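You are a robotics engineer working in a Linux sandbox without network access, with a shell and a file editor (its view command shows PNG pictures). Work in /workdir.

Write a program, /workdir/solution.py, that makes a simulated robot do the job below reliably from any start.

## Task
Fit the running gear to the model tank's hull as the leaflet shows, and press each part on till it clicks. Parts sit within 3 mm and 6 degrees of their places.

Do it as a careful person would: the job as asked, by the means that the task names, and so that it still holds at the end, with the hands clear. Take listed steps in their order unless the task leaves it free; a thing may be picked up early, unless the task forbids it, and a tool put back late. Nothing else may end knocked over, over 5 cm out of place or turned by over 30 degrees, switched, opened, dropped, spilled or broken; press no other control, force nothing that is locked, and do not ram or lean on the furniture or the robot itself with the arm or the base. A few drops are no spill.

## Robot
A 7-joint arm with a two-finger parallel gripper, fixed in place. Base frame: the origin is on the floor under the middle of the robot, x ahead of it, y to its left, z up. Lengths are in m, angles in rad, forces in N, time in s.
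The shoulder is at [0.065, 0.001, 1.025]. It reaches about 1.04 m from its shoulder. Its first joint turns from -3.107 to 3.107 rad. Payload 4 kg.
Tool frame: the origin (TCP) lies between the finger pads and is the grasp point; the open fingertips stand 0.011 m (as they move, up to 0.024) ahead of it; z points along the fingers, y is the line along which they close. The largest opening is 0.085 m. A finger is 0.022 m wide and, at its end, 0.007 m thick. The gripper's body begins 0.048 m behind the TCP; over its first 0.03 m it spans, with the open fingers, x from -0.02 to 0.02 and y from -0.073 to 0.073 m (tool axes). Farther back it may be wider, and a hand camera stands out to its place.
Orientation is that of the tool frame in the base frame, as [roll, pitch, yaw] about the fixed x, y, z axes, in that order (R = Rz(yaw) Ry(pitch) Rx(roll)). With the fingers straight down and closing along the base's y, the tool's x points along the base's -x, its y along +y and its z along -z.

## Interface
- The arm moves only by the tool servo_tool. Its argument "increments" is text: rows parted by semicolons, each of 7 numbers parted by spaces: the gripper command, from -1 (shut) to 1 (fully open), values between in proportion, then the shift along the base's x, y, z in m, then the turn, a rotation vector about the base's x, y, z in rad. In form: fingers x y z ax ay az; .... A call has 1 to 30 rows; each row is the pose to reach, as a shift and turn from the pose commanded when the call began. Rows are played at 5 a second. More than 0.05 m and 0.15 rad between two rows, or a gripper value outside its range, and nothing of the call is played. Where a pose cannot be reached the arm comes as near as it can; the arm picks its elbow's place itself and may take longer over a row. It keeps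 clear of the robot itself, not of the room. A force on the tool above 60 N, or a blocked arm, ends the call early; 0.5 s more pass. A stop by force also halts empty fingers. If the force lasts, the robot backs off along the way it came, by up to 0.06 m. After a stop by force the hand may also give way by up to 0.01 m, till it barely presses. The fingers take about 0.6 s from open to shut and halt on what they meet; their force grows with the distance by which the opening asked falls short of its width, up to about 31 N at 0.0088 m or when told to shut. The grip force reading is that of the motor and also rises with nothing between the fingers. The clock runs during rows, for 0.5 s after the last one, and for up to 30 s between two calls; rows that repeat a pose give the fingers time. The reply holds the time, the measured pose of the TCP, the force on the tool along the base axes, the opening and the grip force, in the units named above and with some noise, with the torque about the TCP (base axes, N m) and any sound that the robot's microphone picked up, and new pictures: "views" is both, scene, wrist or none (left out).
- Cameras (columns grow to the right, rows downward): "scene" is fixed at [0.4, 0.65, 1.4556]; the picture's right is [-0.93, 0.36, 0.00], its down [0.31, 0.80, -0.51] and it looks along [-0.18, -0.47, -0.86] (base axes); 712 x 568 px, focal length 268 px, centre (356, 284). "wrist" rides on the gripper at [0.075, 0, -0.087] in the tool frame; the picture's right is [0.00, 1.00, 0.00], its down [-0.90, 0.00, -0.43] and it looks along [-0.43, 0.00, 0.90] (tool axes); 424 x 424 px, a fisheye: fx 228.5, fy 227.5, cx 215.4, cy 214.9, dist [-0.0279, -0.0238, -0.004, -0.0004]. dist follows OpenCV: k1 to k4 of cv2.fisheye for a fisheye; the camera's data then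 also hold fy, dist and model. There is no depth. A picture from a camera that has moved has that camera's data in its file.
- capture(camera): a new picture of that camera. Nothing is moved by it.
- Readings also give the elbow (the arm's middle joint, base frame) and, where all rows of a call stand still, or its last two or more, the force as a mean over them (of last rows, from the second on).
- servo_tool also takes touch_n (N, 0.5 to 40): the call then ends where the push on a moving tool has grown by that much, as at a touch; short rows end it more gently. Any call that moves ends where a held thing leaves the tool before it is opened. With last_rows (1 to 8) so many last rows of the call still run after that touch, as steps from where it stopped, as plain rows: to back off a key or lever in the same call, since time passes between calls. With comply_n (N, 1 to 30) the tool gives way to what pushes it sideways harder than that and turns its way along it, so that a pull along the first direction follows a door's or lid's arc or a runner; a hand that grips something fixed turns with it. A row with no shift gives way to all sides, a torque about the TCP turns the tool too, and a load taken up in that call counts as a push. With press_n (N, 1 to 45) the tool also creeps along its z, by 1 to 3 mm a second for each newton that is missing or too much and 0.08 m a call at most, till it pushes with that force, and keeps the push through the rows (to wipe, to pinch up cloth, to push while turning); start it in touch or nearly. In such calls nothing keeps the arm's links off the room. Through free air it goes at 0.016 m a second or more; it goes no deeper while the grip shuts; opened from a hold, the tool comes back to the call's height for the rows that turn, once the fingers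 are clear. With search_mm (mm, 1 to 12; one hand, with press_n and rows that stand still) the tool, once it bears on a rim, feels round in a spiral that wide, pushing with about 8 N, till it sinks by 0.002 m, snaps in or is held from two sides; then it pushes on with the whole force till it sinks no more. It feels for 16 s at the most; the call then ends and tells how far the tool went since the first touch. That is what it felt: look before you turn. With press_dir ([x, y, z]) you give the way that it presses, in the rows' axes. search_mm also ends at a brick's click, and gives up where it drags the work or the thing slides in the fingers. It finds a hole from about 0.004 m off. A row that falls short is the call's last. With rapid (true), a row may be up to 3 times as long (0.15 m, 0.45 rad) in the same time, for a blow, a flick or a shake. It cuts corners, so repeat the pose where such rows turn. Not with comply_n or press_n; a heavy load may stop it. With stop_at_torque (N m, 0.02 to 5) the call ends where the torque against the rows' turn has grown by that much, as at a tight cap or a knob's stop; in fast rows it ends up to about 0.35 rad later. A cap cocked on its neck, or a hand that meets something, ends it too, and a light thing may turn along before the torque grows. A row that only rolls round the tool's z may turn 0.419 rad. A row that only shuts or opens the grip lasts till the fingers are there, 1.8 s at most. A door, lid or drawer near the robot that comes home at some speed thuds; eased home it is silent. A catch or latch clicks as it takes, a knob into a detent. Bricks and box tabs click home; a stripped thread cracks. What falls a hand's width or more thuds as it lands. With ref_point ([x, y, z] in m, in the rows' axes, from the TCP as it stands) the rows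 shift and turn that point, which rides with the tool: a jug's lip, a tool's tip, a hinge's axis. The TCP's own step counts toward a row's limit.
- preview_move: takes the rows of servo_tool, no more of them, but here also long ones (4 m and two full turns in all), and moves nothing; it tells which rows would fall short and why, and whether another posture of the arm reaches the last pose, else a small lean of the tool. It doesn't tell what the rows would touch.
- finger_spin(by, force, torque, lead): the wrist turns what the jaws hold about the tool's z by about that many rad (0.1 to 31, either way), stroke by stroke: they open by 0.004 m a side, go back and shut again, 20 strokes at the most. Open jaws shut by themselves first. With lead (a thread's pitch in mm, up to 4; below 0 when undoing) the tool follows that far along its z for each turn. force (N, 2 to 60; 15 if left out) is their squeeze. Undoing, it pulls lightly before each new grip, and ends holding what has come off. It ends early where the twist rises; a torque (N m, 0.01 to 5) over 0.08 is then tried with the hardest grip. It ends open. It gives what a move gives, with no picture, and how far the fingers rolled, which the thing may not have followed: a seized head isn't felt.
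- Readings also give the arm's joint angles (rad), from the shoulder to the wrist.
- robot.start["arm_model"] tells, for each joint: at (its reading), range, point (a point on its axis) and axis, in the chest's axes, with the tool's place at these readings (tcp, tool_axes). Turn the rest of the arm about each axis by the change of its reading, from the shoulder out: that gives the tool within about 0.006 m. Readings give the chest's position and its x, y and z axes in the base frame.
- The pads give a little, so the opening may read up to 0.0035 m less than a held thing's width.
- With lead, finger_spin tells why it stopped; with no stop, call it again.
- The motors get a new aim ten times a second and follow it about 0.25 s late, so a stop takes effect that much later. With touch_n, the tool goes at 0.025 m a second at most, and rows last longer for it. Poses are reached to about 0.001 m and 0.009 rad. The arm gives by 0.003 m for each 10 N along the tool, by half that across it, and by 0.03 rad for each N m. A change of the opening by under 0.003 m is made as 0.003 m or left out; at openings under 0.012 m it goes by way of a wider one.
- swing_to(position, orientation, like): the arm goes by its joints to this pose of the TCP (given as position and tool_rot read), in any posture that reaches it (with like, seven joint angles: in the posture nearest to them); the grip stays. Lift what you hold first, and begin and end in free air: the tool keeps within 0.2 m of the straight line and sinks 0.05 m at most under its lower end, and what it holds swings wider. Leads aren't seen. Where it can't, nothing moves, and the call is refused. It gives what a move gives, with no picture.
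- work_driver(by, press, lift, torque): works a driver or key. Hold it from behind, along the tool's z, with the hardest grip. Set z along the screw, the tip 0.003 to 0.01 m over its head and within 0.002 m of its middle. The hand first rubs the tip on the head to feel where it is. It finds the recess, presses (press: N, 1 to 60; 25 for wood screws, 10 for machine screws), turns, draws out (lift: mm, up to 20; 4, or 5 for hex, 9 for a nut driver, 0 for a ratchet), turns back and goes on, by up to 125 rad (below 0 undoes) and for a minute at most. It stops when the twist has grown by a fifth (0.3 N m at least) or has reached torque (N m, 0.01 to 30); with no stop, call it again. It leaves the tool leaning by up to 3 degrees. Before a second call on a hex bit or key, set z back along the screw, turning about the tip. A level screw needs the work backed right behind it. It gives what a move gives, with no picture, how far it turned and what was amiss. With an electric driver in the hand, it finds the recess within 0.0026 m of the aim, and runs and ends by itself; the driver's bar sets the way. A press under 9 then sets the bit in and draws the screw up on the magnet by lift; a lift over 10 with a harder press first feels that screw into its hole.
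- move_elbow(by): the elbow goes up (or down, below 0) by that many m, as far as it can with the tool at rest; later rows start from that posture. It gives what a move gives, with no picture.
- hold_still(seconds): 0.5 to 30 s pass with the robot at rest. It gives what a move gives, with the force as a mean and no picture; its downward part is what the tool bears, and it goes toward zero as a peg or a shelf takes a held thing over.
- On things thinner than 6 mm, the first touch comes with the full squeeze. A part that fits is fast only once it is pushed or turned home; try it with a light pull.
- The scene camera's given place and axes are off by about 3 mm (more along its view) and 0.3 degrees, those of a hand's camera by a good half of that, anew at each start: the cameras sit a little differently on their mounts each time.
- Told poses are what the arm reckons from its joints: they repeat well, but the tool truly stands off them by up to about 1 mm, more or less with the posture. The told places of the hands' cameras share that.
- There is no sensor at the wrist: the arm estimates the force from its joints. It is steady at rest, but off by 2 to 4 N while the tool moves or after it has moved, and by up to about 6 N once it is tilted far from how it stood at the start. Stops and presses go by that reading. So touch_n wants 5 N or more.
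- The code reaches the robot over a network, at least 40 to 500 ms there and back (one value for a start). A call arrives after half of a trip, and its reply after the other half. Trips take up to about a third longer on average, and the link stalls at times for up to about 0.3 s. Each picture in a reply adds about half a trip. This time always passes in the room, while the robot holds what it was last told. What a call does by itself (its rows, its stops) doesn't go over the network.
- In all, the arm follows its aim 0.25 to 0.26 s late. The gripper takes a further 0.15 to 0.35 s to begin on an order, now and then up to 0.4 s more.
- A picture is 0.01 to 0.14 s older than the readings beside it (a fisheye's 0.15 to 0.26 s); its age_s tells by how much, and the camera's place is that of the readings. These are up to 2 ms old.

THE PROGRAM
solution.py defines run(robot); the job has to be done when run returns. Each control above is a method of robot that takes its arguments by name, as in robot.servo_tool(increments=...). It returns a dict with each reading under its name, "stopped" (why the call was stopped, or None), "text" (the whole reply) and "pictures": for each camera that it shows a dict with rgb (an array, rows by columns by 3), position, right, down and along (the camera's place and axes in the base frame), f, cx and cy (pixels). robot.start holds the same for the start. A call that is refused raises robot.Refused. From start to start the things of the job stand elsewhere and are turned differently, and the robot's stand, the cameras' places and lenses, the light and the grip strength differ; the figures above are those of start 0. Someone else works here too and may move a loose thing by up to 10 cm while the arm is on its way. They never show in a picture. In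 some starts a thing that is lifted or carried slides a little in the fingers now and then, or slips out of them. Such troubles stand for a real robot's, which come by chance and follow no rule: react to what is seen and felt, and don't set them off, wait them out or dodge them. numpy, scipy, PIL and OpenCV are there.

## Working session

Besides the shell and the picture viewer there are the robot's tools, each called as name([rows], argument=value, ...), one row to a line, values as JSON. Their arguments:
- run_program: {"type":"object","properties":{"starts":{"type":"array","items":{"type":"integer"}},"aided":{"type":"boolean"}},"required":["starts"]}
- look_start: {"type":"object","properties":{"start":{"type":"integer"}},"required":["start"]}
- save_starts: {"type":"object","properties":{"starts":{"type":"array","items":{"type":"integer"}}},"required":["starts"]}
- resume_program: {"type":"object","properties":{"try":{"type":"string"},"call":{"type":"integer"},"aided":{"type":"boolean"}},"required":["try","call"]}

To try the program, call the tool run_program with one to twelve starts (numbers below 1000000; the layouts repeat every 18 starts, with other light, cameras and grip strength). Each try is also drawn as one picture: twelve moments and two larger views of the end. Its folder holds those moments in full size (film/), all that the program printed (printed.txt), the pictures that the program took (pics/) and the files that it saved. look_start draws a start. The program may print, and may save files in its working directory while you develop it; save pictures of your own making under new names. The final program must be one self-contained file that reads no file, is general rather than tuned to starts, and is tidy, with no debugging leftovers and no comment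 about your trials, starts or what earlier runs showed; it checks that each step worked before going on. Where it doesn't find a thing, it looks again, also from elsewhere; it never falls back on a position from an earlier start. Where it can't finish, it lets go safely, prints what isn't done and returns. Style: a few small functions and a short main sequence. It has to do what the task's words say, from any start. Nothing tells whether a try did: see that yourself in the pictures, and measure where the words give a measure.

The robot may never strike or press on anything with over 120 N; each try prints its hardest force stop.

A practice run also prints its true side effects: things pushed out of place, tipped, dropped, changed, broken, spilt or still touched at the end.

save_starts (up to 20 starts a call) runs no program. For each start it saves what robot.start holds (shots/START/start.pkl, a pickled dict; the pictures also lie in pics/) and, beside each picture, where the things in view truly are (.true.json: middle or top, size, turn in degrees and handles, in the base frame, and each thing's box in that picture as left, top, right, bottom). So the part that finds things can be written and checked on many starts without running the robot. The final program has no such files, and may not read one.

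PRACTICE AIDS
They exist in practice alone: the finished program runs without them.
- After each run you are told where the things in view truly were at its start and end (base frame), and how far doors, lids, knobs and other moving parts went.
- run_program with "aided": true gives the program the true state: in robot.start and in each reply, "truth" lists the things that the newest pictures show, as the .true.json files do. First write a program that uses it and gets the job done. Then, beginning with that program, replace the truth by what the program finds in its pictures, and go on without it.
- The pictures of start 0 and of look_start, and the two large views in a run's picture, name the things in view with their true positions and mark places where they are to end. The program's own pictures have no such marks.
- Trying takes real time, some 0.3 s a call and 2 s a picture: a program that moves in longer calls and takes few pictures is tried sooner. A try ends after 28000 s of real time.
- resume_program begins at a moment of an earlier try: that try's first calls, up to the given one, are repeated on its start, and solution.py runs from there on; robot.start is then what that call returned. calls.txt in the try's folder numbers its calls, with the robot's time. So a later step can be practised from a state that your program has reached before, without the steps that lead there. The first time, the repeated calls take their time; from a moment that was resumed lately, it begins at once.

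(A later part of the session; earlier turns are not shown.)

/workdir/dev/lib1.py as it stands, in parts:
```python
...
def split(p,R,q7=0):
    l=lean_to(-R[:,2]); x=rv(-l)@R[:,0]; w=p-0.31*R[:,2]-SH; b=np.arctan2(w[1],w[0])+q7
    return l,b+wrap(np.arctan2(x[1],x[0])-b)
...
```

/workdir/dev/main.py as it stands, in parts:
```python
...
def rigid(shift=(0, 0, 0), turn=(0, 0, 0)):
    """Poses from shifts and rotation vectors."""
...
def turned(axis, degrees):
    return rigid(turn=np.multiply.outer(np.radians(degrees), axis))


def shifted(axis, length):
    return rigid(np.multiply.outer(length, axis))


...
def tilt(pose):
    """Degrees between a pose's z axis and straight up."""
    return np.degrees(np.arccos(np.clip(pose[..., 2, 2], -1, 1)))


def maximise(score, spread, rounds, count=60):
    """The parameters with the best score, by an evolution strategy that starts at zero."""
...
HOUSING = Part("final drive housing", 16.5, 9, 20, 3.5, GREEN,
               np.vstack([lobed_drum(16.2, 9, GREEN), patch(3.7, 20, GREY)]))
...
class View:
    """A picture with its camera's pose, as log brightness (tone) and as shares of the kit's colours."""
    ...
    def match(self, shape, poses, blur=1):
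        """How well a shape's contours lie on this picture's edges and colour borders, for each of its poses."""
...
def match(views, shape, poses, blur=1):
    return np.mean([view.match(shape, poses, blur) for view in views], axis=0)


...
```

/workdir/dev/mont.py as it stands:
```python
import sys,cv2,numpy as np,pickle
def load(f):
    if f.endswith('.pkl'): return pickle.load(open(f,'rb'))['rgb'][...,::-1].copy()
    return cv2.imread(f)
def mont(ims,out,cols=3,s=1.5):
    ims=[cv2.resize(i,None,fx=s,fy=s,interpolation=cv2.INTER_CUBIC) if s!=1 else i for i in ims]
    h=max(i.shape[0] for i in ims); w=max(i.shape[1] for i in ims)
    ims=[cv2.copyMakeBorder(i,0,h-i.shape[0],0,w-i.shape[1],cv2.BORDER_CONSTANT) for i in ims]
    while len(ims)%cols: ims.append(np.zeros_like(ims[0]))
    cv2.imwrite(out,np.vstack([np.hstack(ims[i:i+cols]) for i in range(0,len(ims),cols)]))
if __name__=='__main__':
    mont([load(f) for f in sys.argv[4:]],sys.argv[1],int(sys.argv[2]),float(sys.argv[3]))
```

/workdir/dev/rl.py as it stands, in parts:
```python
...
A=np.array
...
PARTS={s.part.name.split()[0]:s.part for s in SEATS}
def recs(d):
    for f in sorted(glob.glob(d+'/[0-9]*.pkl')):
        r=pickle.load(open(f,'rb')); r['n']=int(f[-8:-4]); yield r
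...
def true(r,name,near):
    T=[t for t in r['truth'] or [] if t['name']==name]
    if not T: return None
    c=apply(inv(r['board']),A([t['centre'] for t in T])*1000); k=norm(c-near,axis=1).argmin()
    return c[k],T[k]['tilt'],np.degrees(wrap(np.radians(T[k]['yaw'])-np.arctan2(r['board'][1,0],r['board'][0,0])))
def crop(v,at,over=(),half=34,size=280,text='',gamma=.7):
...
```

```bash
cd /workdir && grep -B14 -A3 "TROUBLE" runs/007_start0/log.txt | cut -c1-170; grep -h press_n runs/007*/log.txt | grep -v snap | cut -c60-330; grep -h -E "^recog|^shows" runs/007*/log.txt | grep -v inner | grep -A2 recog | grep -v '^--' | awk '/^recog/{printf "\n%s",$0; n=0} /^shows/{n++; if(n==2) printf " || %s",$0}' | cut -c11-200 | sed 's/shows (0.0)//; s/  */ /g' | head -42
```

```text
   #124 256s servo [-77.2  18.9 165.3] t1>90 h-0 w51.6 f[-0.8 -0.6  0.3]     q [ 0.3  1.2 -1.6]
   #125 258s servo [315.4 -95.5 164.7] t0>-6 h0 w85.3 f[-1.3  1.5 -0.6]     q [ 0.4  1.1 -0.8]
   #126 260s servo [315.  -95.4 164.7] t0>90 h0 w85.3 f[-1.   1.4 -0.7] views    q [ 0.4  1.1 -0.8]
   #127 261s servo [154.8   3.1 163.9] t0>158 h0 w85.3 f[-1.2  1.3 -0.1]     q [ 0.4  1.2 -1.2]
   #128 262s servo [155.    3.7 164.7] t0>-90 h0 w85.3 f[-1.8  1.5 -0.6] views    q [ 0.4  1.2 -1.2]
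   #129 264s servo [ 155.1 -196.2  165.3] t0>-90 h0 w85.3 f[0.3 0.3 0. ]     q [ 0.4  0.9 -1.1]
   #130 266s servo [ 155.1 -196.1  165.4] t0>-90 h0 w85.3 f[ 0.2  0.3 -0.4] views    q [ 0.4  0.9 -1.1]
recognise (1.1) outer road wheel [279.9 -95.2   8. ] t0>31 h131 s0.64 TRUE [279.7 -95.4   8.4] t0 yaw-75
shows (0.0) True [279.9 -95.2   8. ] t0>31 h131 s0.64
choose (0.0) [279.9 -95.2  25. ] t0>31 h-9 cost 0.0 strain 0.0 overlap 0.0
   #131 268s servo [280.2 -94.7 165.1] t0>81 h-9 w54.3 f[-1.2  1.3 -0.1]     q [ 0.4  1.1 -1. ]
   #132 274s servo [279.7 -96.4  48.2] t0>-99 h-9 w54.3 f[-0.6  0.8  0. ] touch_n    q [ 0.4  0.8 -0.9]
   #133 275s servo [279.4 -96.   48.7] t0>-99 h-9 w54.3 f[-0.7  0.8  0. ] views    q [ 0.4  0.8 -0.9]
shows (0.0) False [280.  -95.3   8. ] t0>116 h140 s0.16
pick TROUBLE it has moved
   #134 276s servo [279.5 -96.6 165.8] t0>-128 h-9 w54.3 f[-2.   0.2 -1. ]     q [ 0.4  1.1 -1. ]
   #135 282s servo [-220.4  100.5  163.5] t0>176 h-180 w85.3 f[-0.2  1.7 -1.3]     q [-0.3  1.6  1.1]
   #136 283s servo [-219.7  100.6  164. ] t0>-162 h-180 w85.3 f[-0.6  1.7 -1.4] views    q [-0.3  1.6  1.1]
 f[2.6 3.4 5.1] press_n search_mm press_dir   [-0.0015, -0.0007, -0.0001] q [ 0.2  1.2 -1.8]
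8  5.1  8.3] press_n search_mm press_dir   [0.0001, -0.0004, -0.0001] q [ 0.2  0.9 -1.6]
  2.  -10.4   7.3] press_n search_mm press_dir   [0.0002, 0.0006, -0.0001] q [ 0.2  0.9 -1.4]
 3.2 -8.   7.9] press_n search_mm press_dir   [-0.0009, 0.0003, -0.0004] q [ 0.2  0.9 -1.3]
-0.7  0.8  6.1] press_n search_mm press_dir   [-0.0014, -0.0003, -0.0002] q [ 0.2  0.9 -1.3]
2 0.4 7.8] press_n search_mm press_dir   [-0.0002, 0.0003, -0.0002] q [-0.1  0.8 -1.8]
-0.8 -0.3  2.6] press_n search_mm press_dir stopped in row 10: it sank and bears again, or is held from two sides; the commanded pose is now the measured one  [0.0003, 0.0003, -0.0004] q [-0.   0.8  1.9]
[-1.3  1.4  8.6] press_n search_mm press_dir   [-0.0012, -0.0001, -0.0001] q [-0.   0.8  1.7]
-1.1 -0.5  2.5] press_n search_mm press_dir stopped in row 10: it sank and bears again, or is held from two sides; the commanded pose is now the measured one  [-0.0018, 0.0001, 0.0002] q [-0.   0.8  1.7]

(1.3) outer road wheel [307.3 123.1 8. ] t0>61 h107 s0.60 TRUE [306.6 123.8 8.4] t0 yaw-76 || True [306.9 123.1 8. ] t0>165 h106 s0.65
(1.1) outer road wheel [279.9 -95.2 8. ] t0>31 h131 s0.64 TRUE [279.7 -95.4 8.4] t0 yaw-75 || False [280. -95.3 8. ] t0>116 h140 s0.16
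(1.1) outer road wheel [215.1 106.1 8. ] t0>-26 h174 s0.61 TRUE [214.7 106.9 8.4] t0 yaw-140 || True [214.9 106. 8.1] t0>-111 h174 s0.64
(1.1) outer road wheel [242.5 -94.4 8. ] t0>67 h-98 s0.65 TRUE [242.9 -93.9 8.4] t0 yaw-75 || True [242.1 -94.1 8. ] t0>-172 h-109 s0.66
(1.1) outer road wheel [186.7 -95.3 8. ] t0>83 h-145 s0.64 TRUE [187. -94.6 8.4] t0 yaw-139 || True [186.3 -94.9 8. ] t0>130 h-146 s0.65
(0.8) idler wheel [-283.2 -89. 7.1] t3>65 h-142 s0.62 TRUE [-283.2 -88.1 6.4] t0 yaw155 || True [-283.6 -88.7 6.9] t3>-26 h-129 s0.59
(0.8) idler wheel [-259.1 39.9 6.9] t3>69 h62 s0.62 TRUE [-259.1 40.6 6.4] t0 yaw135 || True [-259.6 40. 6.8] t2>35 h63 s0.63
(0.5) final drive housing [243.7 -25.4 10. ] t0>131 h-176 s0.63 TRUE [242.9 -24.6 10.4] t0 yaw-176 || True [244. -25. 10.] t0>138 h-177 s0.63
(0.7) drive sprocket [-43.1 -48.9 11. ] t3>-118 h-177 s0.52 TRUE [-43.5 -49.3 10.4] t0 yaw87 || True [-43.4 -49.8 11.1] t3>-175 h-174 s0.38
(1.7) sprocket hub cover [ -15. -111. 6.2] t1>-117 h165 s0.63 TRUE [ -15.2 -110.1 6.4] t0 yaw158 || True [ -15.8 -110.5 6. ] t0>62 h180 s0.66
(1.2) outer road wheel [207.8 137.3 8.3] t5>90 h40 s0.61 TRUE [207.7 137.5 8.3] t0 yaw59 || True [207.6 137.1 8.2] t4>92 h42 s0.66
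(1.2) outer road wheel [ 53.9 -124.4 8. ] t0>169 h-96 s0.64 TRUE [ 53.5 -124.1 8.3] t0 yaw-0 || True [ 53.4 -123.7 8.3] t1>-32 h-93 s0.69
(1.0) outer road wheel [189. -77.1 8. ] t0>-32 h-79 s0.64 TRUE [188.5 -76.7 8.3] t0 yaw112 || True [188.4 -76.3 8.1] t0>33 h-84 s0.65
(1.0) outer road wheel [338.9 17.5 5.1] t24>2 h5 s0.66 TRUE [339.2 17.3 5.3] t23 yaw179 || True [339.1 17.5 5.1] t20>2 h4 s0.65
(0.8) idler wheel [-162. -58. 6.6] t2>96 h91 s0.63 TRUE [-162.9 -57.6 6.3] t0 yaw-11 || True [-162.6 -57.9 7. ] t3>74 h91 s0.61
(0.5) final drive housing [ -20.3 -101.8 10. ] t0>-2 h10 s0.66 TRUE [ -20.1 -101.4 10.3] t0 yaw10 || True [ -20.7 -101.5 10.4] t1>-2 h9 s0.58
(0.5) final drive housing [258.8 38.5 10. ] t0>175 h-9 s0.66 TRUE [259.3 39.2 10.3] t0 yaw-9 || True [258.6 38.9 10. ] t0>-67 h-9 s0.64
(0.7) drive sprocket [301.6 -83.4 10.9] t2>46 h-178 s0.52 TRUE [301.7 -82.4 10.3] t0 yaw178 || True [301.2 -82.6 10.9] t2>-22 h-170 s0.50
(1.5) drive sprocket [260.9 39.5 10.8] t2>-167 h-101 s0.52 TRUE [260.7 39.2 10.3] t0 yaw159 || True [260.1 39.6 11. ] t3>14 h-106 s0.45
(1.2) drive sprocket [260.2 39.2 10.9] t2>122 h-145 s0.52 TRUE [260. 39.9 10.3] t0 yaw155 || True [259.3 39.5 10.8] t2>8 h-151 s0.50
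(2.2) sprocket hub cover [-199.4 -128.9 9.4] t24>-131 h-103 s0.68 TRUE [-199. -127.6 6.3] t0 yaw112 || True [-199.4 -127.9 6.1] t0>-166 h-109 s0.76
(1.2) outer road wheel [300.4 127. 8. ] t0>152 h-97 s0.63 TRUE [301.2 127.6 8.7] t0 yaw-65 || True [300.4 127. 8. ] t0>160 h-97 s0.67
(1.2) outer road wheel [-199.6 -89.7 8. ] t0>21 h-106 s0.66 TRUE [-200. -89. 8.7] t0 yaw-39 || True [-200. -89.5 8.2] t0>-9 h-104 s0.68
(1.1) outer road wheel [219.5 67.9 15. ] t0>-105 h-83 s0.64 TRUE [220.2 68.7 15.7] t0 yaw-0 || True [219.3 68.5 15.2] t2>-148 h-76 s0.65
(1.2) outer road wheel [ 103.6 -102.2 8.3] t1>-130 h-75 s0.66 TRUE [ 104. -101.2 8.7] t0 yaw-153 || True [ 102.9 -102.1 8.3] t1>-68 h-74 s0.69
(1.1) outer road wheel [280. -27.5 8.9] t2>-12 h-15 s0.63 TRUE [280.1 -27.4 12.7] t9 yaw-19 || True [278.7 -27.8 10.4] t7>-142 h-16 s0.66
(1.0) idler wheel [-137.9 -128.8 6.7] t3>-66 h-141 s0.64 TRUE [-138. -128. 6.7] t0 yaw-61 || True [-138.3 -128.8 6.5] t2>-98 h-144 s0.61
(0.5) final drive housing [ -56.8 -110.4 10.1] t0>161 h179 s0.68 TRUE [ -57. -109.1 10.7] t0 yaw179 || True [ -57.3 -110.1 10.3] t1>-31 h178 s0.65
(0.5) final drive housing [257.9 39.8 10.3] t1>-4 h-15 s0.67 TRUE [258.1 39.7 10.7] t0 yaw-15 || True [258.3 39.3 10.4] t1>78 h-15 s0.67
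(0.5) final drive housing [259. 39.5 10. ] t0>-8 h-11 s0.68 TRUE [259.1 39.7 10.7] t0 yaw-10 || True [259.4 39.2 10.1] t0>113 h-11 s0.64
(0.7) final drive housing [258.3 40.1 10.1] t0>-26 h-11 s0.68 TRUE [259.2 40.7 10.7] t0 yaw-10 || True [258.8 39.8 10.2] t0>142 h-10 s0.64
(1.3) drive sprocket [ 172.4 -133.4 10.7] t2>96 h-140 s0.53 TRUE [ 173. -133.3 10.7] t0 yaw-167 || True [ 173. -133.5 10.7] t2>131 h-146 s0.45
(2.5) sprocket hub cover [272.3 -96.9 6. ] t0>110 h54 s0.66 TRUE [273. -97.4 6.7] t0 yaw-56 || True [272.8 -97.5 6.1] t1>-118 h58 s0.76
```

```bash
cd /workdir && cat > /tmp/h.py <<'E'
from rl import *
ims=[];seen={}
rng=np.random.default_rng(0)
for d in sorted(glob.glob(sys.argv[1])):
    log=open(d+'/log.txt').read().split('\n')
    for r in recs(d):
        if r['where'] and r['where'][-1].startswith('press_on'):
            p=PARTS[r['where'][-1].split(':')[1]]; t=true(r,p.name,r['pose'][:3,3])
            v=View(r['pic'],r['mount'],r['white'])
            H=inv(r['pose'])@rigid(t[0])@turned(Z,t[2])@rigid((5.3*(p is HOUSING),0,-p.height/2+.4))
            H0=rigid((rng.uniform(-3,3),-H[1,3],rng.uniform(-3,1)))@H
            def posed(c,H0):
                m=rigid((H0@shifted(Z,p.wall/2))[:3,3])
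                return m@rigid(c[...,:3],c[...,3:]@(Y,Z))@inv(m)@H0
            F=H0
            for blur in (3,1):
                F=posed(maximise(lambda c:v.match(p.shape,posed(c,F),blur),A([1,.2,1,.04,.03])*blur,14),F)
            e=(F@shifted(Z,p.wall/2)-H@shifted(Z,p.wall/2))[:3,3]
            s='%s t%.0f/%d y%.0f s%.2f'%(e,tilt(r['pose']@F),t[1],np.degrees(np.arctan2(*(inv(H)@F)[1::-1,0]))*(p is HOUSING),v.match(p.shape,F[None])[0])
            seen.setdefault(p.name,[]).append((s,crop(v,H[:3,3]-5*Z,[(p.shape,F)],text=s,size=280)))
for k,l in seen.items(): print(k,' | '.join(x[0] for x in l))
mont([l[j][1] for j in (0,1,-1) for l in seen.values()],'v/a.png',6,1)
E
dev/py /tmp/h.py 'runs/007*'
```

```text
inner road wheel [-0.7  0.5  0.6] t2/2 y0 s0.64 | [-0.8  0.5  1. ] t3/2 y-0 s0.63 | [-0.9  0.3  1.3] t3/2 y0 s0.64 | [-0.8 -0.6  1. ] t3/2 y0 s0.64 | [-1.1 -0.1  0.2] t2/1 y-0 s0.66 | [-1.6 -0.1  1. ] t2/1 y-0 s0.64 | [-1.  -0.3  0.7] t2/1 y-0 s0.66 | [-1.3  0.1  1.4] t2/0 y-0 s0.66 | [-0.8  0.4  0.7] t2/1 y-0 s0.66 | [-0.4  0.4  0.8] t1/1 y-0 s0.68 | [-1.   0.9  1.5] t3/1 y0 s0.66 | [-1.9  0.9  1.2] t2/1 y0 s0.68 | [-1.4  0.7  2. ] t2/1 y-0 s0.68
outer road wheel [-1.1  0.1  2.9] t1/0 y-0 s0.65 | [-1.2  0.7  2.8] t2/0 y0 s0.65 | [-1.3  0.4  2.5] t2/0 y0 s0.65 | [-1.8  0.3  2.3] t1/1 y-0 s0.67 | [-1.9 -0.3  2.9] t0/3 y-0 s0.64 | [-1.4 -0.4  2.5] t2/1 y0 s0.64 | [-0.9 -0.3  1.3] t2/0 y0 s0.64 | [-1.2 -0.4  2.7] t2/4 y-0 s0.67 | [-0.5  0.7  1.5] t2/0 y0 s0.69 | [-1.4  0.6  2.7] t2/1 y-0 s0.69 | [-1.6  1.   2.3] t0/2 y0 s0.68 | [-1.8  0.2  2.8] t1/1 y-0 s0.65 | [-2.7  0.4  4.1] t3/2 y0 s0.72
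idler wheel [-1.9  0.4  2.1] t1/2 y0 s0.52 | [-1.7 -0.3  2.3] t1/2 y-0 s0.53 | [-2.3 -0.2  1.7] t0/3 y-0 s0.53 | [-1.7  1.2  2.5] t2/3 y0 s0.55
final drive housing [ 0.1 -0.8  0.2] t2/1 y-1 s0.57 | [-1.8 -0.4  2.1] t2/1 y1 s0.55 | [-2.  -0.2  2. ] t1/1 y0 s0.56 | [-0.9 -0.1  2. ] t2/1 y3 s0.60 | [-0.6 -0.6  1.3] t0/1 y-2 s0.58 | [-0.4 -0.2  1. ] t1/0 y1 s0.57 | [-0.1 -0.1  1.6] t1/1 y0 s0.58
drive sprocket [ 1.7 -0.3 -4.1] t12/2 y-0 s0.42 | [-2.9 -0.2  4.1] t1/2 y-0 s0.49 | [-2.2 -0.3  2.8] t1/3 y-0 s0.48 | [ 0.5 -0.1  1.3] t11/2 y-0 s0.44 | [ 1.7 -0.1  0.1] t8/3 y-0 s0.44
sprocket hub cover [ 2.1  0.7 -3.8] t14/1 y0 s0.66 | [-0.1 -0.1  0.9] t1/1 y-0 s0.68 | [-1.6 -0.2  4.1] t13/1 y0 s0.73
```

View /workdir/v/a.png

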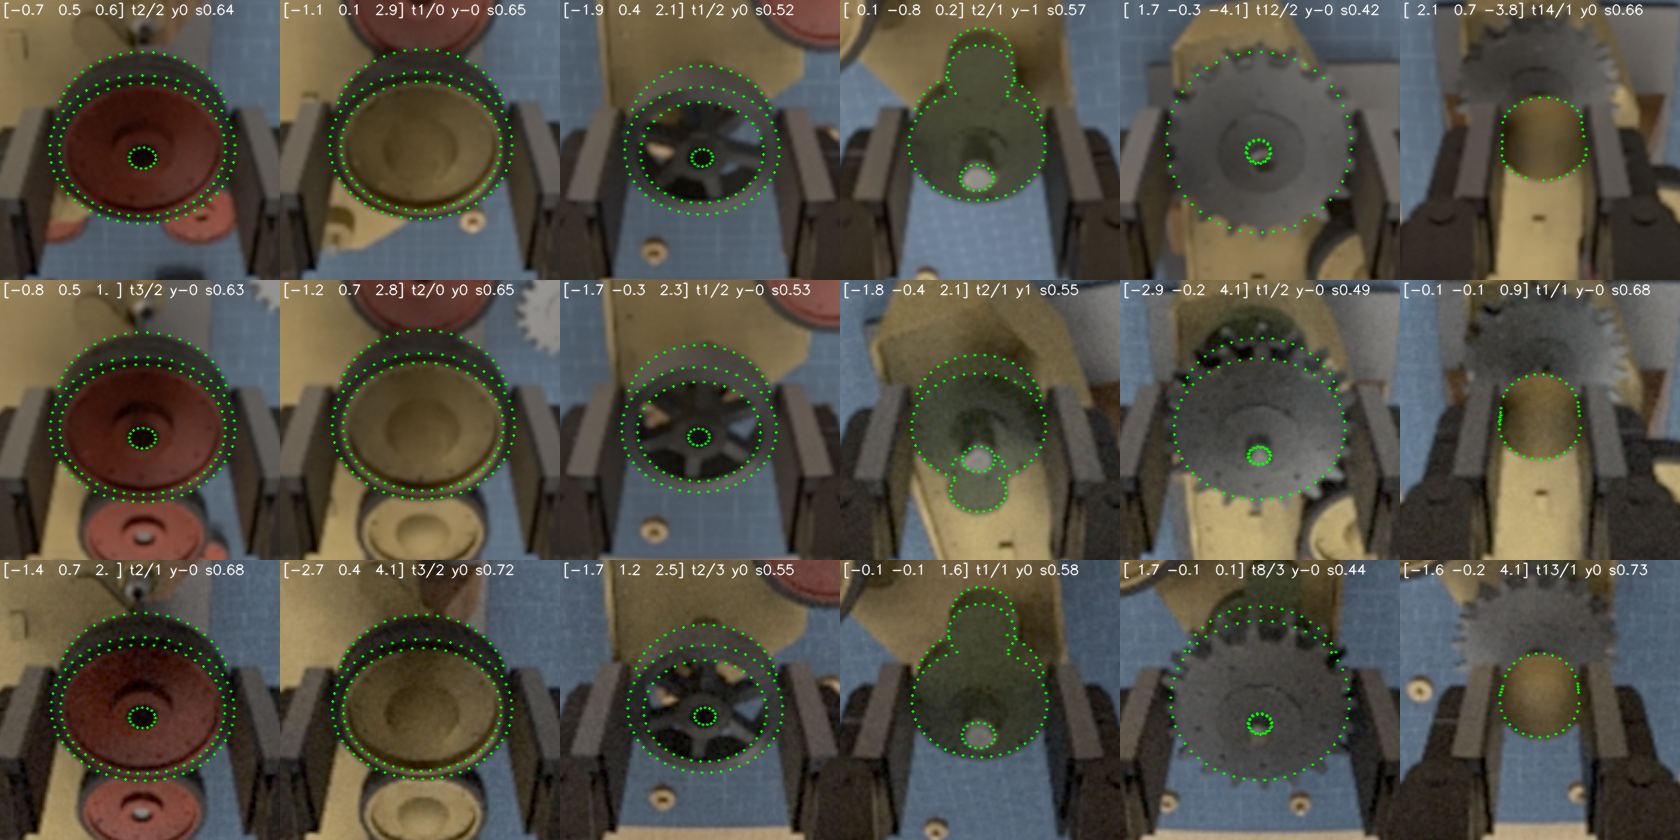

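```bash
cd /workdir && wc -l dev/main.py && sed -n 1,380p dev/main.py
```

```text
767 dev/main.py
"""Fit the running gear to the model tank's hull.

Lengths are in mm and poses are 4 x 4 matrices. Most poses are in the board's frame: origin in the middle of
the mat, x along the hull toward the sprocket, y away from the robot, z up. A part's frame has its origin at
the mouth of its bore and z along the bore.
"""
from collections import namedtuple
from functools import partial

import cv2
import numpy as np
from numpy.linalg import inv, norm
from scipy import ndimage
from scipy.spatial.transform import Rotation


class Trouble(Exception):
    """A step did not work."""


# ---------------------------------------------------------------- geometry

X, Y, Z = np.eye(3)


def dot(first, second):
    return np.einsum("...i,...i", first, second)


def unit(vectors):
    return vectors / (norm(vectors, axis=-1, keepdims=True) + 1e-12)


def wrap(angle):
    return (angle + np.pi) % (2 * np.pi) - np.pi


def lattice(*axes):
    """All combinations of the given values, one to a row."""
    return np.stack(np.meshgrid(*axes, indexing="ij"), -1).reshape(-1, len(axes))


def rigid(shift=(0, 0, 0), turn=(0, 0, 0)):
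    """Poses from shifts and rotation vectors."""
    shift, turn = np.broadcast_arrays(shift, turn)
    pose = np.zeros((shift.size // 3, 4, 4))
    pose[:, :3, :3] = Rotation.from_rotvec(np.array(turn, float).reshape(-1, 3)).as_matrix()
    pose[:, :3, 3], pose[:, 3, 3] = shift.reshape(-1, 3), 1
    return pose.reshape(shift.shape[:-1] + (4, 4))


def turned(axis, degrees):
    return rigid(turn=np.multiply.outer(np.radians(degrees), axis))


def shifted(axis, length):
    return rigid(np.multiply.outer(length, axis))


def downward(place, heading):
    """The pose of a tool that points down, with its camera toward the heading."""
    return rigid(place) @ turned(Z, heading) @ turned(X, 180)


def apply(pose, points):
    return points @ np.swapaxes(pose[..., :3, :3], -1, -2) + pose[..., None, :3, 3]


def tilt(pose):
    """Degrees between a pose's z axis and straight up."""
    return np.degrees(np.arccos(np.clip(pose[..., 2, 2], -1, 1)))


def maximise(score, spread, rounds, count=60):
    """The parameters with the best score, by an evolution strategy that starts at zero."""
    random = np.random.default_rng(0)
    mean, cover = np.zeros(len(spread)), np.eye(len(spread))
    for _ in range(rounds):
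        steps = random.standard_normal((count // 2, len(spread))) @ np.linalg.cholesky(cover).T
        steps = np.vstack([0 * mean, steps, -steps])
        best = steps[np.argsort(-score((mean + steps) * spread))[:count // 6]]
        mean, cover = mean + best.mean(0), 0.4 * cover + 0.6 * best.T @ best / len(best)
    return mean * spread


# A block is an upright obstacle: middle x and y, half length and breadth, rounding, top, lean toward y.

def post(place, radius, top):
    return place[0], place[1], 0, 0, radius, top, 0


def beside(points, block):
    """Level distance from a block's wall, negative inside it."""
    x, y, length, breadth, rounding, _, lean = map(float, block)
    along = np.abs(points[..., 0] - x) - length
    across = np.abs(points[..., 1] - y - lean * points[..., 2]) - breadth
    outside = np.sqrt(np.maximum(along, 0) ** 2 + np.maximum(across, 0) ** 2)
    return outside + np.minimum(np.maximum(along, across), 0) - rounding


# ---------------------------------------------------------------- the kit

# Colours as log(red / green) and log(green / blue) after white balance; DARK goes by brightness instead.
MAT, WOOD, GREY, GREEN, YELLOW, RED, DARK = range(7)
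HUES = np.float32([(-.2, -.27), (.19, .24), (.035, -.055), (-.01, .2), (.21, .42), (.62, .1)])

# A shape is a list of contour points: place, tangent, normals of the two faces that meet there, colour, sort.
CREASE, SMOOTH, PAINT = range(3)


def contour(points, outward, colour, slopes=(0, 90), sort=CREASE):
    faces = [outward * np.cos(slope) + Z * np.sin(slope) for slope in np.radians(slopes)]
    return np.hstack([points, np.cross(Z, outward), *faces, np.tile((colour, sort), (len(points), 1))])


def polygon(corners, height, colour, count):
    starts = np.insert(np.array(corners, float), 2, height, axis=1)
    sides = np.roll(starts, -1, axis=0) - starts
    points = starts[:, None] + sides[:, None] * (np.arange(count)[:, None] + 0.5) / count
    return contour(points.reshape(-1, 3), np.repeat(unit(np.cross(sides, Z)), count, axis=0), colour)


def rim(radius, height, colour, slopes=(0, 90), sort=CREASE):
    """A round contour; a negative radius makes it the edge of a hole."""
    outward = turned(Z, np.linspace(0, 360, int(10 + 2 * abs(radius)), endpoint=False))[:, :3, 0]
    return contour(outward * radius + Z * height, outward, colour, slopes, sort)


def patch(radius, height, colour):
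    return rim(radius, height, colour, (90, 90), PAINT)


def drum(radius, height, colour):
    return np.vstack([rim(radius, 0, colour, (-90, 0)), rim(radius, height, colour)])


def lobed_drum(radius, height, colour):
    body, lobe = drum(radius, height, colour), drum(7.3, height, colour)
    lobe[:, :3] += 20 * LOBE
    return np.vstack([body[body[:, :3] @ LOBE < 15], lobe[lobe[:, :3] @ LOBE > 15]])


def domed_drum(radius, height, colour):
    flanks = [rim(radius, share * height, colour, (0, 0), SMOOTH) for share in (0.25, 0.5, 0.75)]
    for flank in flanks:
        flank[:, 3:6], flank[:, 9:12] = Z, np.roll(flank[:, 6:9], 1, axis=0)
    dome = [rim(share * radius, height + rise, colour, slopes, SMOOTH)
            for share, rise, slopes in ((1, 0, (0, 50)), (0.72, 2.3, (50, 75)), (0.3, 3.3, (75, 90)))]
    return np.vstack([rim(radius, 0, colour, (-90, 0)), *flanks, *dome])


# wall: height of the round wall that is gripped; bare: how much of its foot the fingertips leave free.
Part = namedtuple("Part", "name radius wall height bare colour shape")
Seat = namedtuple("Seat", "part place pin")

LOBE = turned(Z, 168)[:3, 0]
INNER = Part("inner road wheel", 21.8, 11, 11, 1.5, RED,
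             np.vstack([drum(21.8, 11.5, DARK), patch(19.6, 11, RED), patch(3.1, 12, DARK)]))
OUTER = Part("outer road wheel", 21.8, 11, 16, 2, YELLOW,
             np.vstack([drum(21.8, 11.5, DARK), patch(19.2, 11, YELLOW)]))
IDLER = Part("idler wheel", 18.5, 11, 12, 2, GREY,
             np.vstack([drum(18.5, 11, GREY), rim(-14.7, 11, GREY), rim(-2.5, 12, GREY)]))
HOUSING = Part("final drive housing", 16.5, 9, 20, 3.5, GREEN,
               np.vstack([lobed_drum(16.2, 9, GREEN), patch(3.7, 20, GREY)]))
SPROCKET = Part("drive sprocket", 22.5, 11, 20, 1.5, GREY,
                np.vstack([drum(20.7, 11.5, GREY), patch(2.4, 20, GREY), patch(2.6, 20, GREY)]))
COVER = Part("sprocket hub cover", 10, 8.5, 12, 2, YELLOW, domed_drum(9.7, 8.7, YELLOW))

SEATS = [*(Seat(INNER, (x, 18, 95), 9) for x in (-105, -49, 7, 63)),
         *(Seat(OUTER, (x, 18, 107), 9) for x in (-77, -21, 35, 91)),
         Seat(IDLER, (-144.5, 50, 95), 9), Seat(HOUSING, (138, 53, 88), 5),
         Seat(SPROCKET, (138, 53, 99), 9), Seat(COVER, (138, 53, 112), 7)]

MAT_EDGE = polygon([(-330, -140), (330, -140), (330, 140), (-330, 140)], 0, MAT, 30)
HULL_EDGE = polygon([(-161, 77), (-161, 42), (-143, 20), (120, 20), (161, 46), (156, 77)], 88, YELLOW, 15)[:-15]
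RULING = np.vstack([lattice(np.arange(-320, 321, 10), np.arange(-128.5, 130, 3.1), 0),
                    lattice(np.arange(-318.5, 320, 3.1), np.arange(-130, 131, 10), 0)])
STANDS = [(48, -82), *((side * x, y) for side in (-1, 1)
                       for x, y in ((220, -12), (220, 68), (296, -4), (296, 76), (130, -82)))]
GROUND = [(0, 0, 900, 900, 0, -11, 0), (0, 0, 330, 140, 0, 0, 0), (0, 46, 120, 58, 0, 6, 0),
          (-38, -82, 9, 9, 0, 7, 0), *(post(place, 6.8, 7) for place in STANDS)]
FIXTURE = [*GROUND, *(post(place, 3, 14) for place in STANDS), post((-38, -82), 7, 13),
           (0, 49, 161, 29, 0, 88, 0), (0, 77, 161, 2, 0, 90, 0), (0, 46, 100, 52, 0, 70, 0),
           (-7, 18, 98, 0, 6, 116, 0), post((-144.5, 50), 6, 104)]
TANK = (0, 44, 160, 44, 8, 124, 0)


# ---------------------------------------------------------------- seeing

def sample(image, pixels):
    return cv2.remap(image, *pixels, cv2.INTER_LINEAR, borderMode=cv2.BORDER_REPLICATE)


def camera_pose(picture):
    pose = rigid(1000 * np.array(picture["position"]))
    pose[:3, :3] = np.transpose([picture[axis] for axis in ("right", "down", "along")])
    return pose


class View:
    """A picture with its camera's pose, as log brightness (tone) and as shares of the kit's colours."""

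    def __init__(self, picture, pose, white=0):
        self.picture, self.pose = picture, pose
        smooth = cv2.GaussianBlur(np.asarray(picture["rgb"], np.float32), (0, 0), 0.6)
        self.tone = np.log(smooth + 4) - np.float32(white)
        distance = np.square(np.diff(self.tone, axis=2)[:, :, None] + HUES).sum(3)
        near = np.exp((distance.min(2, keepdims=True) - distance) / 0.012)
        dark = np.clip(-0.4 - self.tone.max(2), 0, 0.6) / 0.6
        self.colours = np.dstack([near / near.sum(2, keepdims=True), dark]).transpose(2, 0, 1).copy()

    def pixels(self, points, poses=np.eye(4)[None]):
        """Columns and rows of points that ride on the given poses."""
        lens = self.picture
        x, y, z = np.moveaxis(apply(np.float32(inv(self.pose) @ poses), np.float32(points)), -1, 0)
        if lens.get("model") == "fisheye":
            off = np.sqrt(x * x + y * y) + 1e-6
            angle = np.minimum(np.arctan2(off, z), 1.3)
            scale = angle * np.polyval(np.float32([*lens["dist"][::-1], 1]), angle * angle) / off
        else:
            scale = 1 / np.maximum(z, 1e-3)
        return (np.float32(x * scale * lens["f"] + lens["cx"]),
                np.float32(y * scale * lens.get("fy", lens["f"]) + lens["cy"]))

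    def open_field(self, pixels):
        """Which pixels of the hand camera lie inside its circle and above the fingers."""
        right, down = pixels[0] - self.picture["cx"], pixels[1] - self.picture["cy"]
        return (np.hypot(right, down) < 200) & (down < 25)

    def match(self, shape, poses, blur=1):
        """How well a shape's contours lie on this picture's edges and colour borders, for each of its poses."""
        shape = np.float32(shape)
        points, tangent, first, second = np.hsplit(shape[:, :12], 4)
        colour, sort = shape[:, 12:].T
        ray = np.float32(inv(poses) @ self.pose)[:, None, :3, 3] - points
        length = np.sqrt(dot(ray, ray))
        facing = dot(ray, first) / length, dot(ray, second) / length
        border = (facing[0] * facing[1] < 0) | (sort == PAINT)
        across = np.cross(tangent, ray)
        stretch = np.sqrt(dot(across, across)) / length + 1e-6
        weight = stretch * np.where(sort == SMOOTH, border, np.clip(5 * np.maximum(*facing), 0, 1))
        outward = np.where(sort == PAINT, 1, np.sign(dot(across, first + second)))
        across *= (outward / stretch * np.resize((0.8, 1.2, 2), len(shape)) * blur / self.picture["f"])[..., None]
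        inside, outside = self.pixels(points - across, poses), self.pixels(points + across, poses)
        step = sample(self.tone, inside) - sample(self.tone, outside)
        score = 1 - 0.7 / (np.sqrt(dot(step, step)) + 0.7)
        for each in np.unique(colour).astype(int):
            share = self.colours[each]
            score += 0.4 * (border & (colour == each)) * (sample(share, inside) - sample(share, outside))
        return dot(score, weight) / (weight.sum(1) + 1e-6)


def match(views, shape, poses, blur=1):
    return np.mean([view.match(shape, poses, blur) for view in views], axis=0)


def level(change):
    """Poses from a shift and a turn about z."""
    return rigid(change[..., :3], change[..., 3:4] * Z)


def spot_mat(picture):
    """The blue mat's rough pose in the base frame, or None if the picture does not show it."""
    view = View(picture, camera_pose(picture))
    blue = view.tone[..., 2] - view.tone[..., 0]
    step = MAT_EDGE[:, 6:9] * np.resize((3, 10, 25), (len(MAT_EDGE), 1))

    def contrast(boards):
        inside, outside = (sample(blue, view.pixels(MAT_EDGE[:, :3] + side * step, boards)) for side in (-1, 1))
        return np.clip(inside - outside, -0.5, 0.5).mean(1)

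    places = lattice(np.arange(-800, 801, 25), np.arange(-800, 801, 25), BENCH_HEIGHT)
    boards = rigid(places[abs(norm(places[:, :2], axis=1) - 550) < 250]) @ turned(Z, np.arange(0, 180, 6))[:, None]
    board = boards.reshape(-1, 4, 4)[np.argmax([contrast(row) for row in boards])]
    board = board @ level(maximise(lambda change: contrast(board @ level(change)), (12, 12, 8, 0.04), 25))
    if board[:2, 1] @ board[:2, 3] < 0:
        board = board @ turned(Z, 180)
    return board if contrast(board[None])[0] > 0.23 else None


def white_level(view):
    """The tone midway between the mat's and the table's."""
    strips = (lattice(np.arange(-200, 201, 4), y, z) for y, z in (((-110, 120), 0), ((-165, 160), -11)))
    return np.mean([np.median(sample(view.tone, view.pixels(strip))[0], axis=0) for strip in strips], axis=0)


def ruling_match(view):
    """A function that tells how well the mat's ruled lines lie on this picture's, for poses of the board."""
    light = view.tone.mean(2)
    ridges = np.clip(light - cv2.GaussianBlur(light, (0, 0), 1.5), -0.1, 0.1)
    ridges *= ndimage.minimum_filter(view.colours[MAT] > 0.6, 7)
    lines = RULING[(sample(ridges, view.pixels(RULING))[0] != 0) & (norm(RULING - view.pose[:3, 3], axis=1) < 340)]
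    return lambda boards: sample(ridges, view.pixels(lines, boards)).mean(1) if len(lines) else 0


def calibrate(views, mount):
    """The board's offset and the camera's true pose on the tool, from views of the board and the open fingers."""
    edges = np.vstack([MAT_EDGE, HULL_EDGE])

    def outline(view, boards, _):
        return view.match(edges, boards, blur=2)

    def detail(view, boards, tools):
        return 60 * rulings[view](boards) + sum(0.2 * view.match(PAD_EDGE, tools @ pad) for pad in PADS)

    def score(measure, start, step):
        change = start + step
        mounts = inv(rigid(change[:, 4:7], change[:, 7:]))
        return sum(measure(view, view.pose @ mounts @ inv(view.pose) @ level(change), view.pose @ mounts @ inv(mount))
                   for view in views)

    best, rulings = np.zeros(10), {view: ruling_match(view) for view in views}
    for measure, board, camera in ((outline, 4, 0), (detail, 1.5, 1.5), (detail, 1, 1), (detail, 0.5, 0.5)):
        spread = np.repeat((board, board / 400, camera, camera / 400), (3, 1, 3, 3))
        best = best + maximise(partial(score, measure, best), spread, 25, 96)
    return level(best), mount @ rigid(best[4:7], best[7:])


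CELL = 2
CHART = np.dstack(np.meshgrid(np.arange(-470, 471, CELL), np.arange(-220, 321, CELL), 8, indexing="ij"))


def chart(views):
    """The colours on the bench as seen from straight above, with the tank left out."""
    total, weights = 0, 1e-6
    for view in views:
        pixels, ray = view.pixels(CHART), view.pose[:3, 3] - CHART
        clear = [beside(CHART + ray * height / ray[..., 2:], TANK) > 0 for height in (0, 40, 80, 110)]
        weight = view.open_field(pixels) * np.all(clear, axis=0) * unit(ray)[..., 2] ** 16
        total, weights = total + weight * [sample(share, pixels) for share in view.colours], weights + weight
    return total / weights


def leaflet_blocks(colours):
    """Leaning blocks that hold the white leaflet behind the board."""
    paper = ndimage.minimum_filter(colours[GREY] + colours[GREEN] > 0.6, (27, 2)) & (CHART[..., 1] > 145)
    feet = [CHART[column, paper[column].argmax()] for column in range(0, len(paper), 15) if paper[column].any()]
    return [(x, y + 200, 55, 200, 0, 260, 0.45) for x, y, _ in feet]


def blobs(colours, part):
    """Places on the chart with a patch of the part's colour and size, the clearest first."""
    distance = CELL * np.hypot(*np.mgrid[-16:17, -16:17])
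    disc, ring = distance < 0.85 * part.radius, abs(distance - part.radius - 3) < 3
    share = colours[part.colour]
    score = cv2.filter2D(share, -1, disc / disc.sum() - 1.3 * ring / ring.sum())
    peaks = (score == ndimage.maximum_filter(score, 15)) & (score > 0.25)
    peaks &= (abs(CHART[..., 0]) < 440) & (CHART[..., 1] > -188) & (CHART[..., 1] < 240)
    return list(CHART[peaks][np.argsort(-score[peaks])])


def settled(part, poses):
    """The poses raised or lowered till the part just bears on what is under it."""
    foot = rim(part.radius - 0.5, 0, part.colour)[::2, :3]
    points = apply(poses, np.vstack([part.shape[:, :3], *(foot * share for share in np.arange(0.1, 1, 0.08))]))
    near = [block for block in GROUND if beside(poses[0, :3, 3], block) < 60]
    ground = np.max([np.where(beside(points, block) < 0, block[5], -99) for block in near], axis=0)
    return shifted(Z, (ground - points[..., 2]).max(-1)) @ poses


def refine(part, views, pose, blur=1):
    """The merit and pose of the nearby resting pose that fits best. Of two that fit alike, the lower wins."""
    middle = shifted(Z, part.wall / 2)

    def posed(change):
        return settled(part, rigid(change[:, :2] @ (X, Y)) @ pose @ middle @ rigid(turn=change[:, 2:]) @ inv(middle))

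    def merit(poses):
        return match(views, part.shape, poses, blur) - 0.013 / blur * (poses @ middle)[:, 2, 3]

    spread = np.multiply((1, 1, 0.07, 0.07, 0.08), blur)
    best = posed(maximise(lambda change: merit(posed(change)), spread, 14 if blur == 1 else 7)[None])
    return merit(best)[0], best[0]


def recognise(part, views, place):
    """The pose in which the part fits best near a place."""
    tips = (0,) if part is HOUSING else (0, 90) if part is COVER else (0, 20)
    spin, tip = lattice(np.arange(0, 360, 45), tips).T
    seeds = rigid(place) @ turned(Z, spin) @ turned(Y, tip) @ shifted(Z, -part.wall / 2)
```

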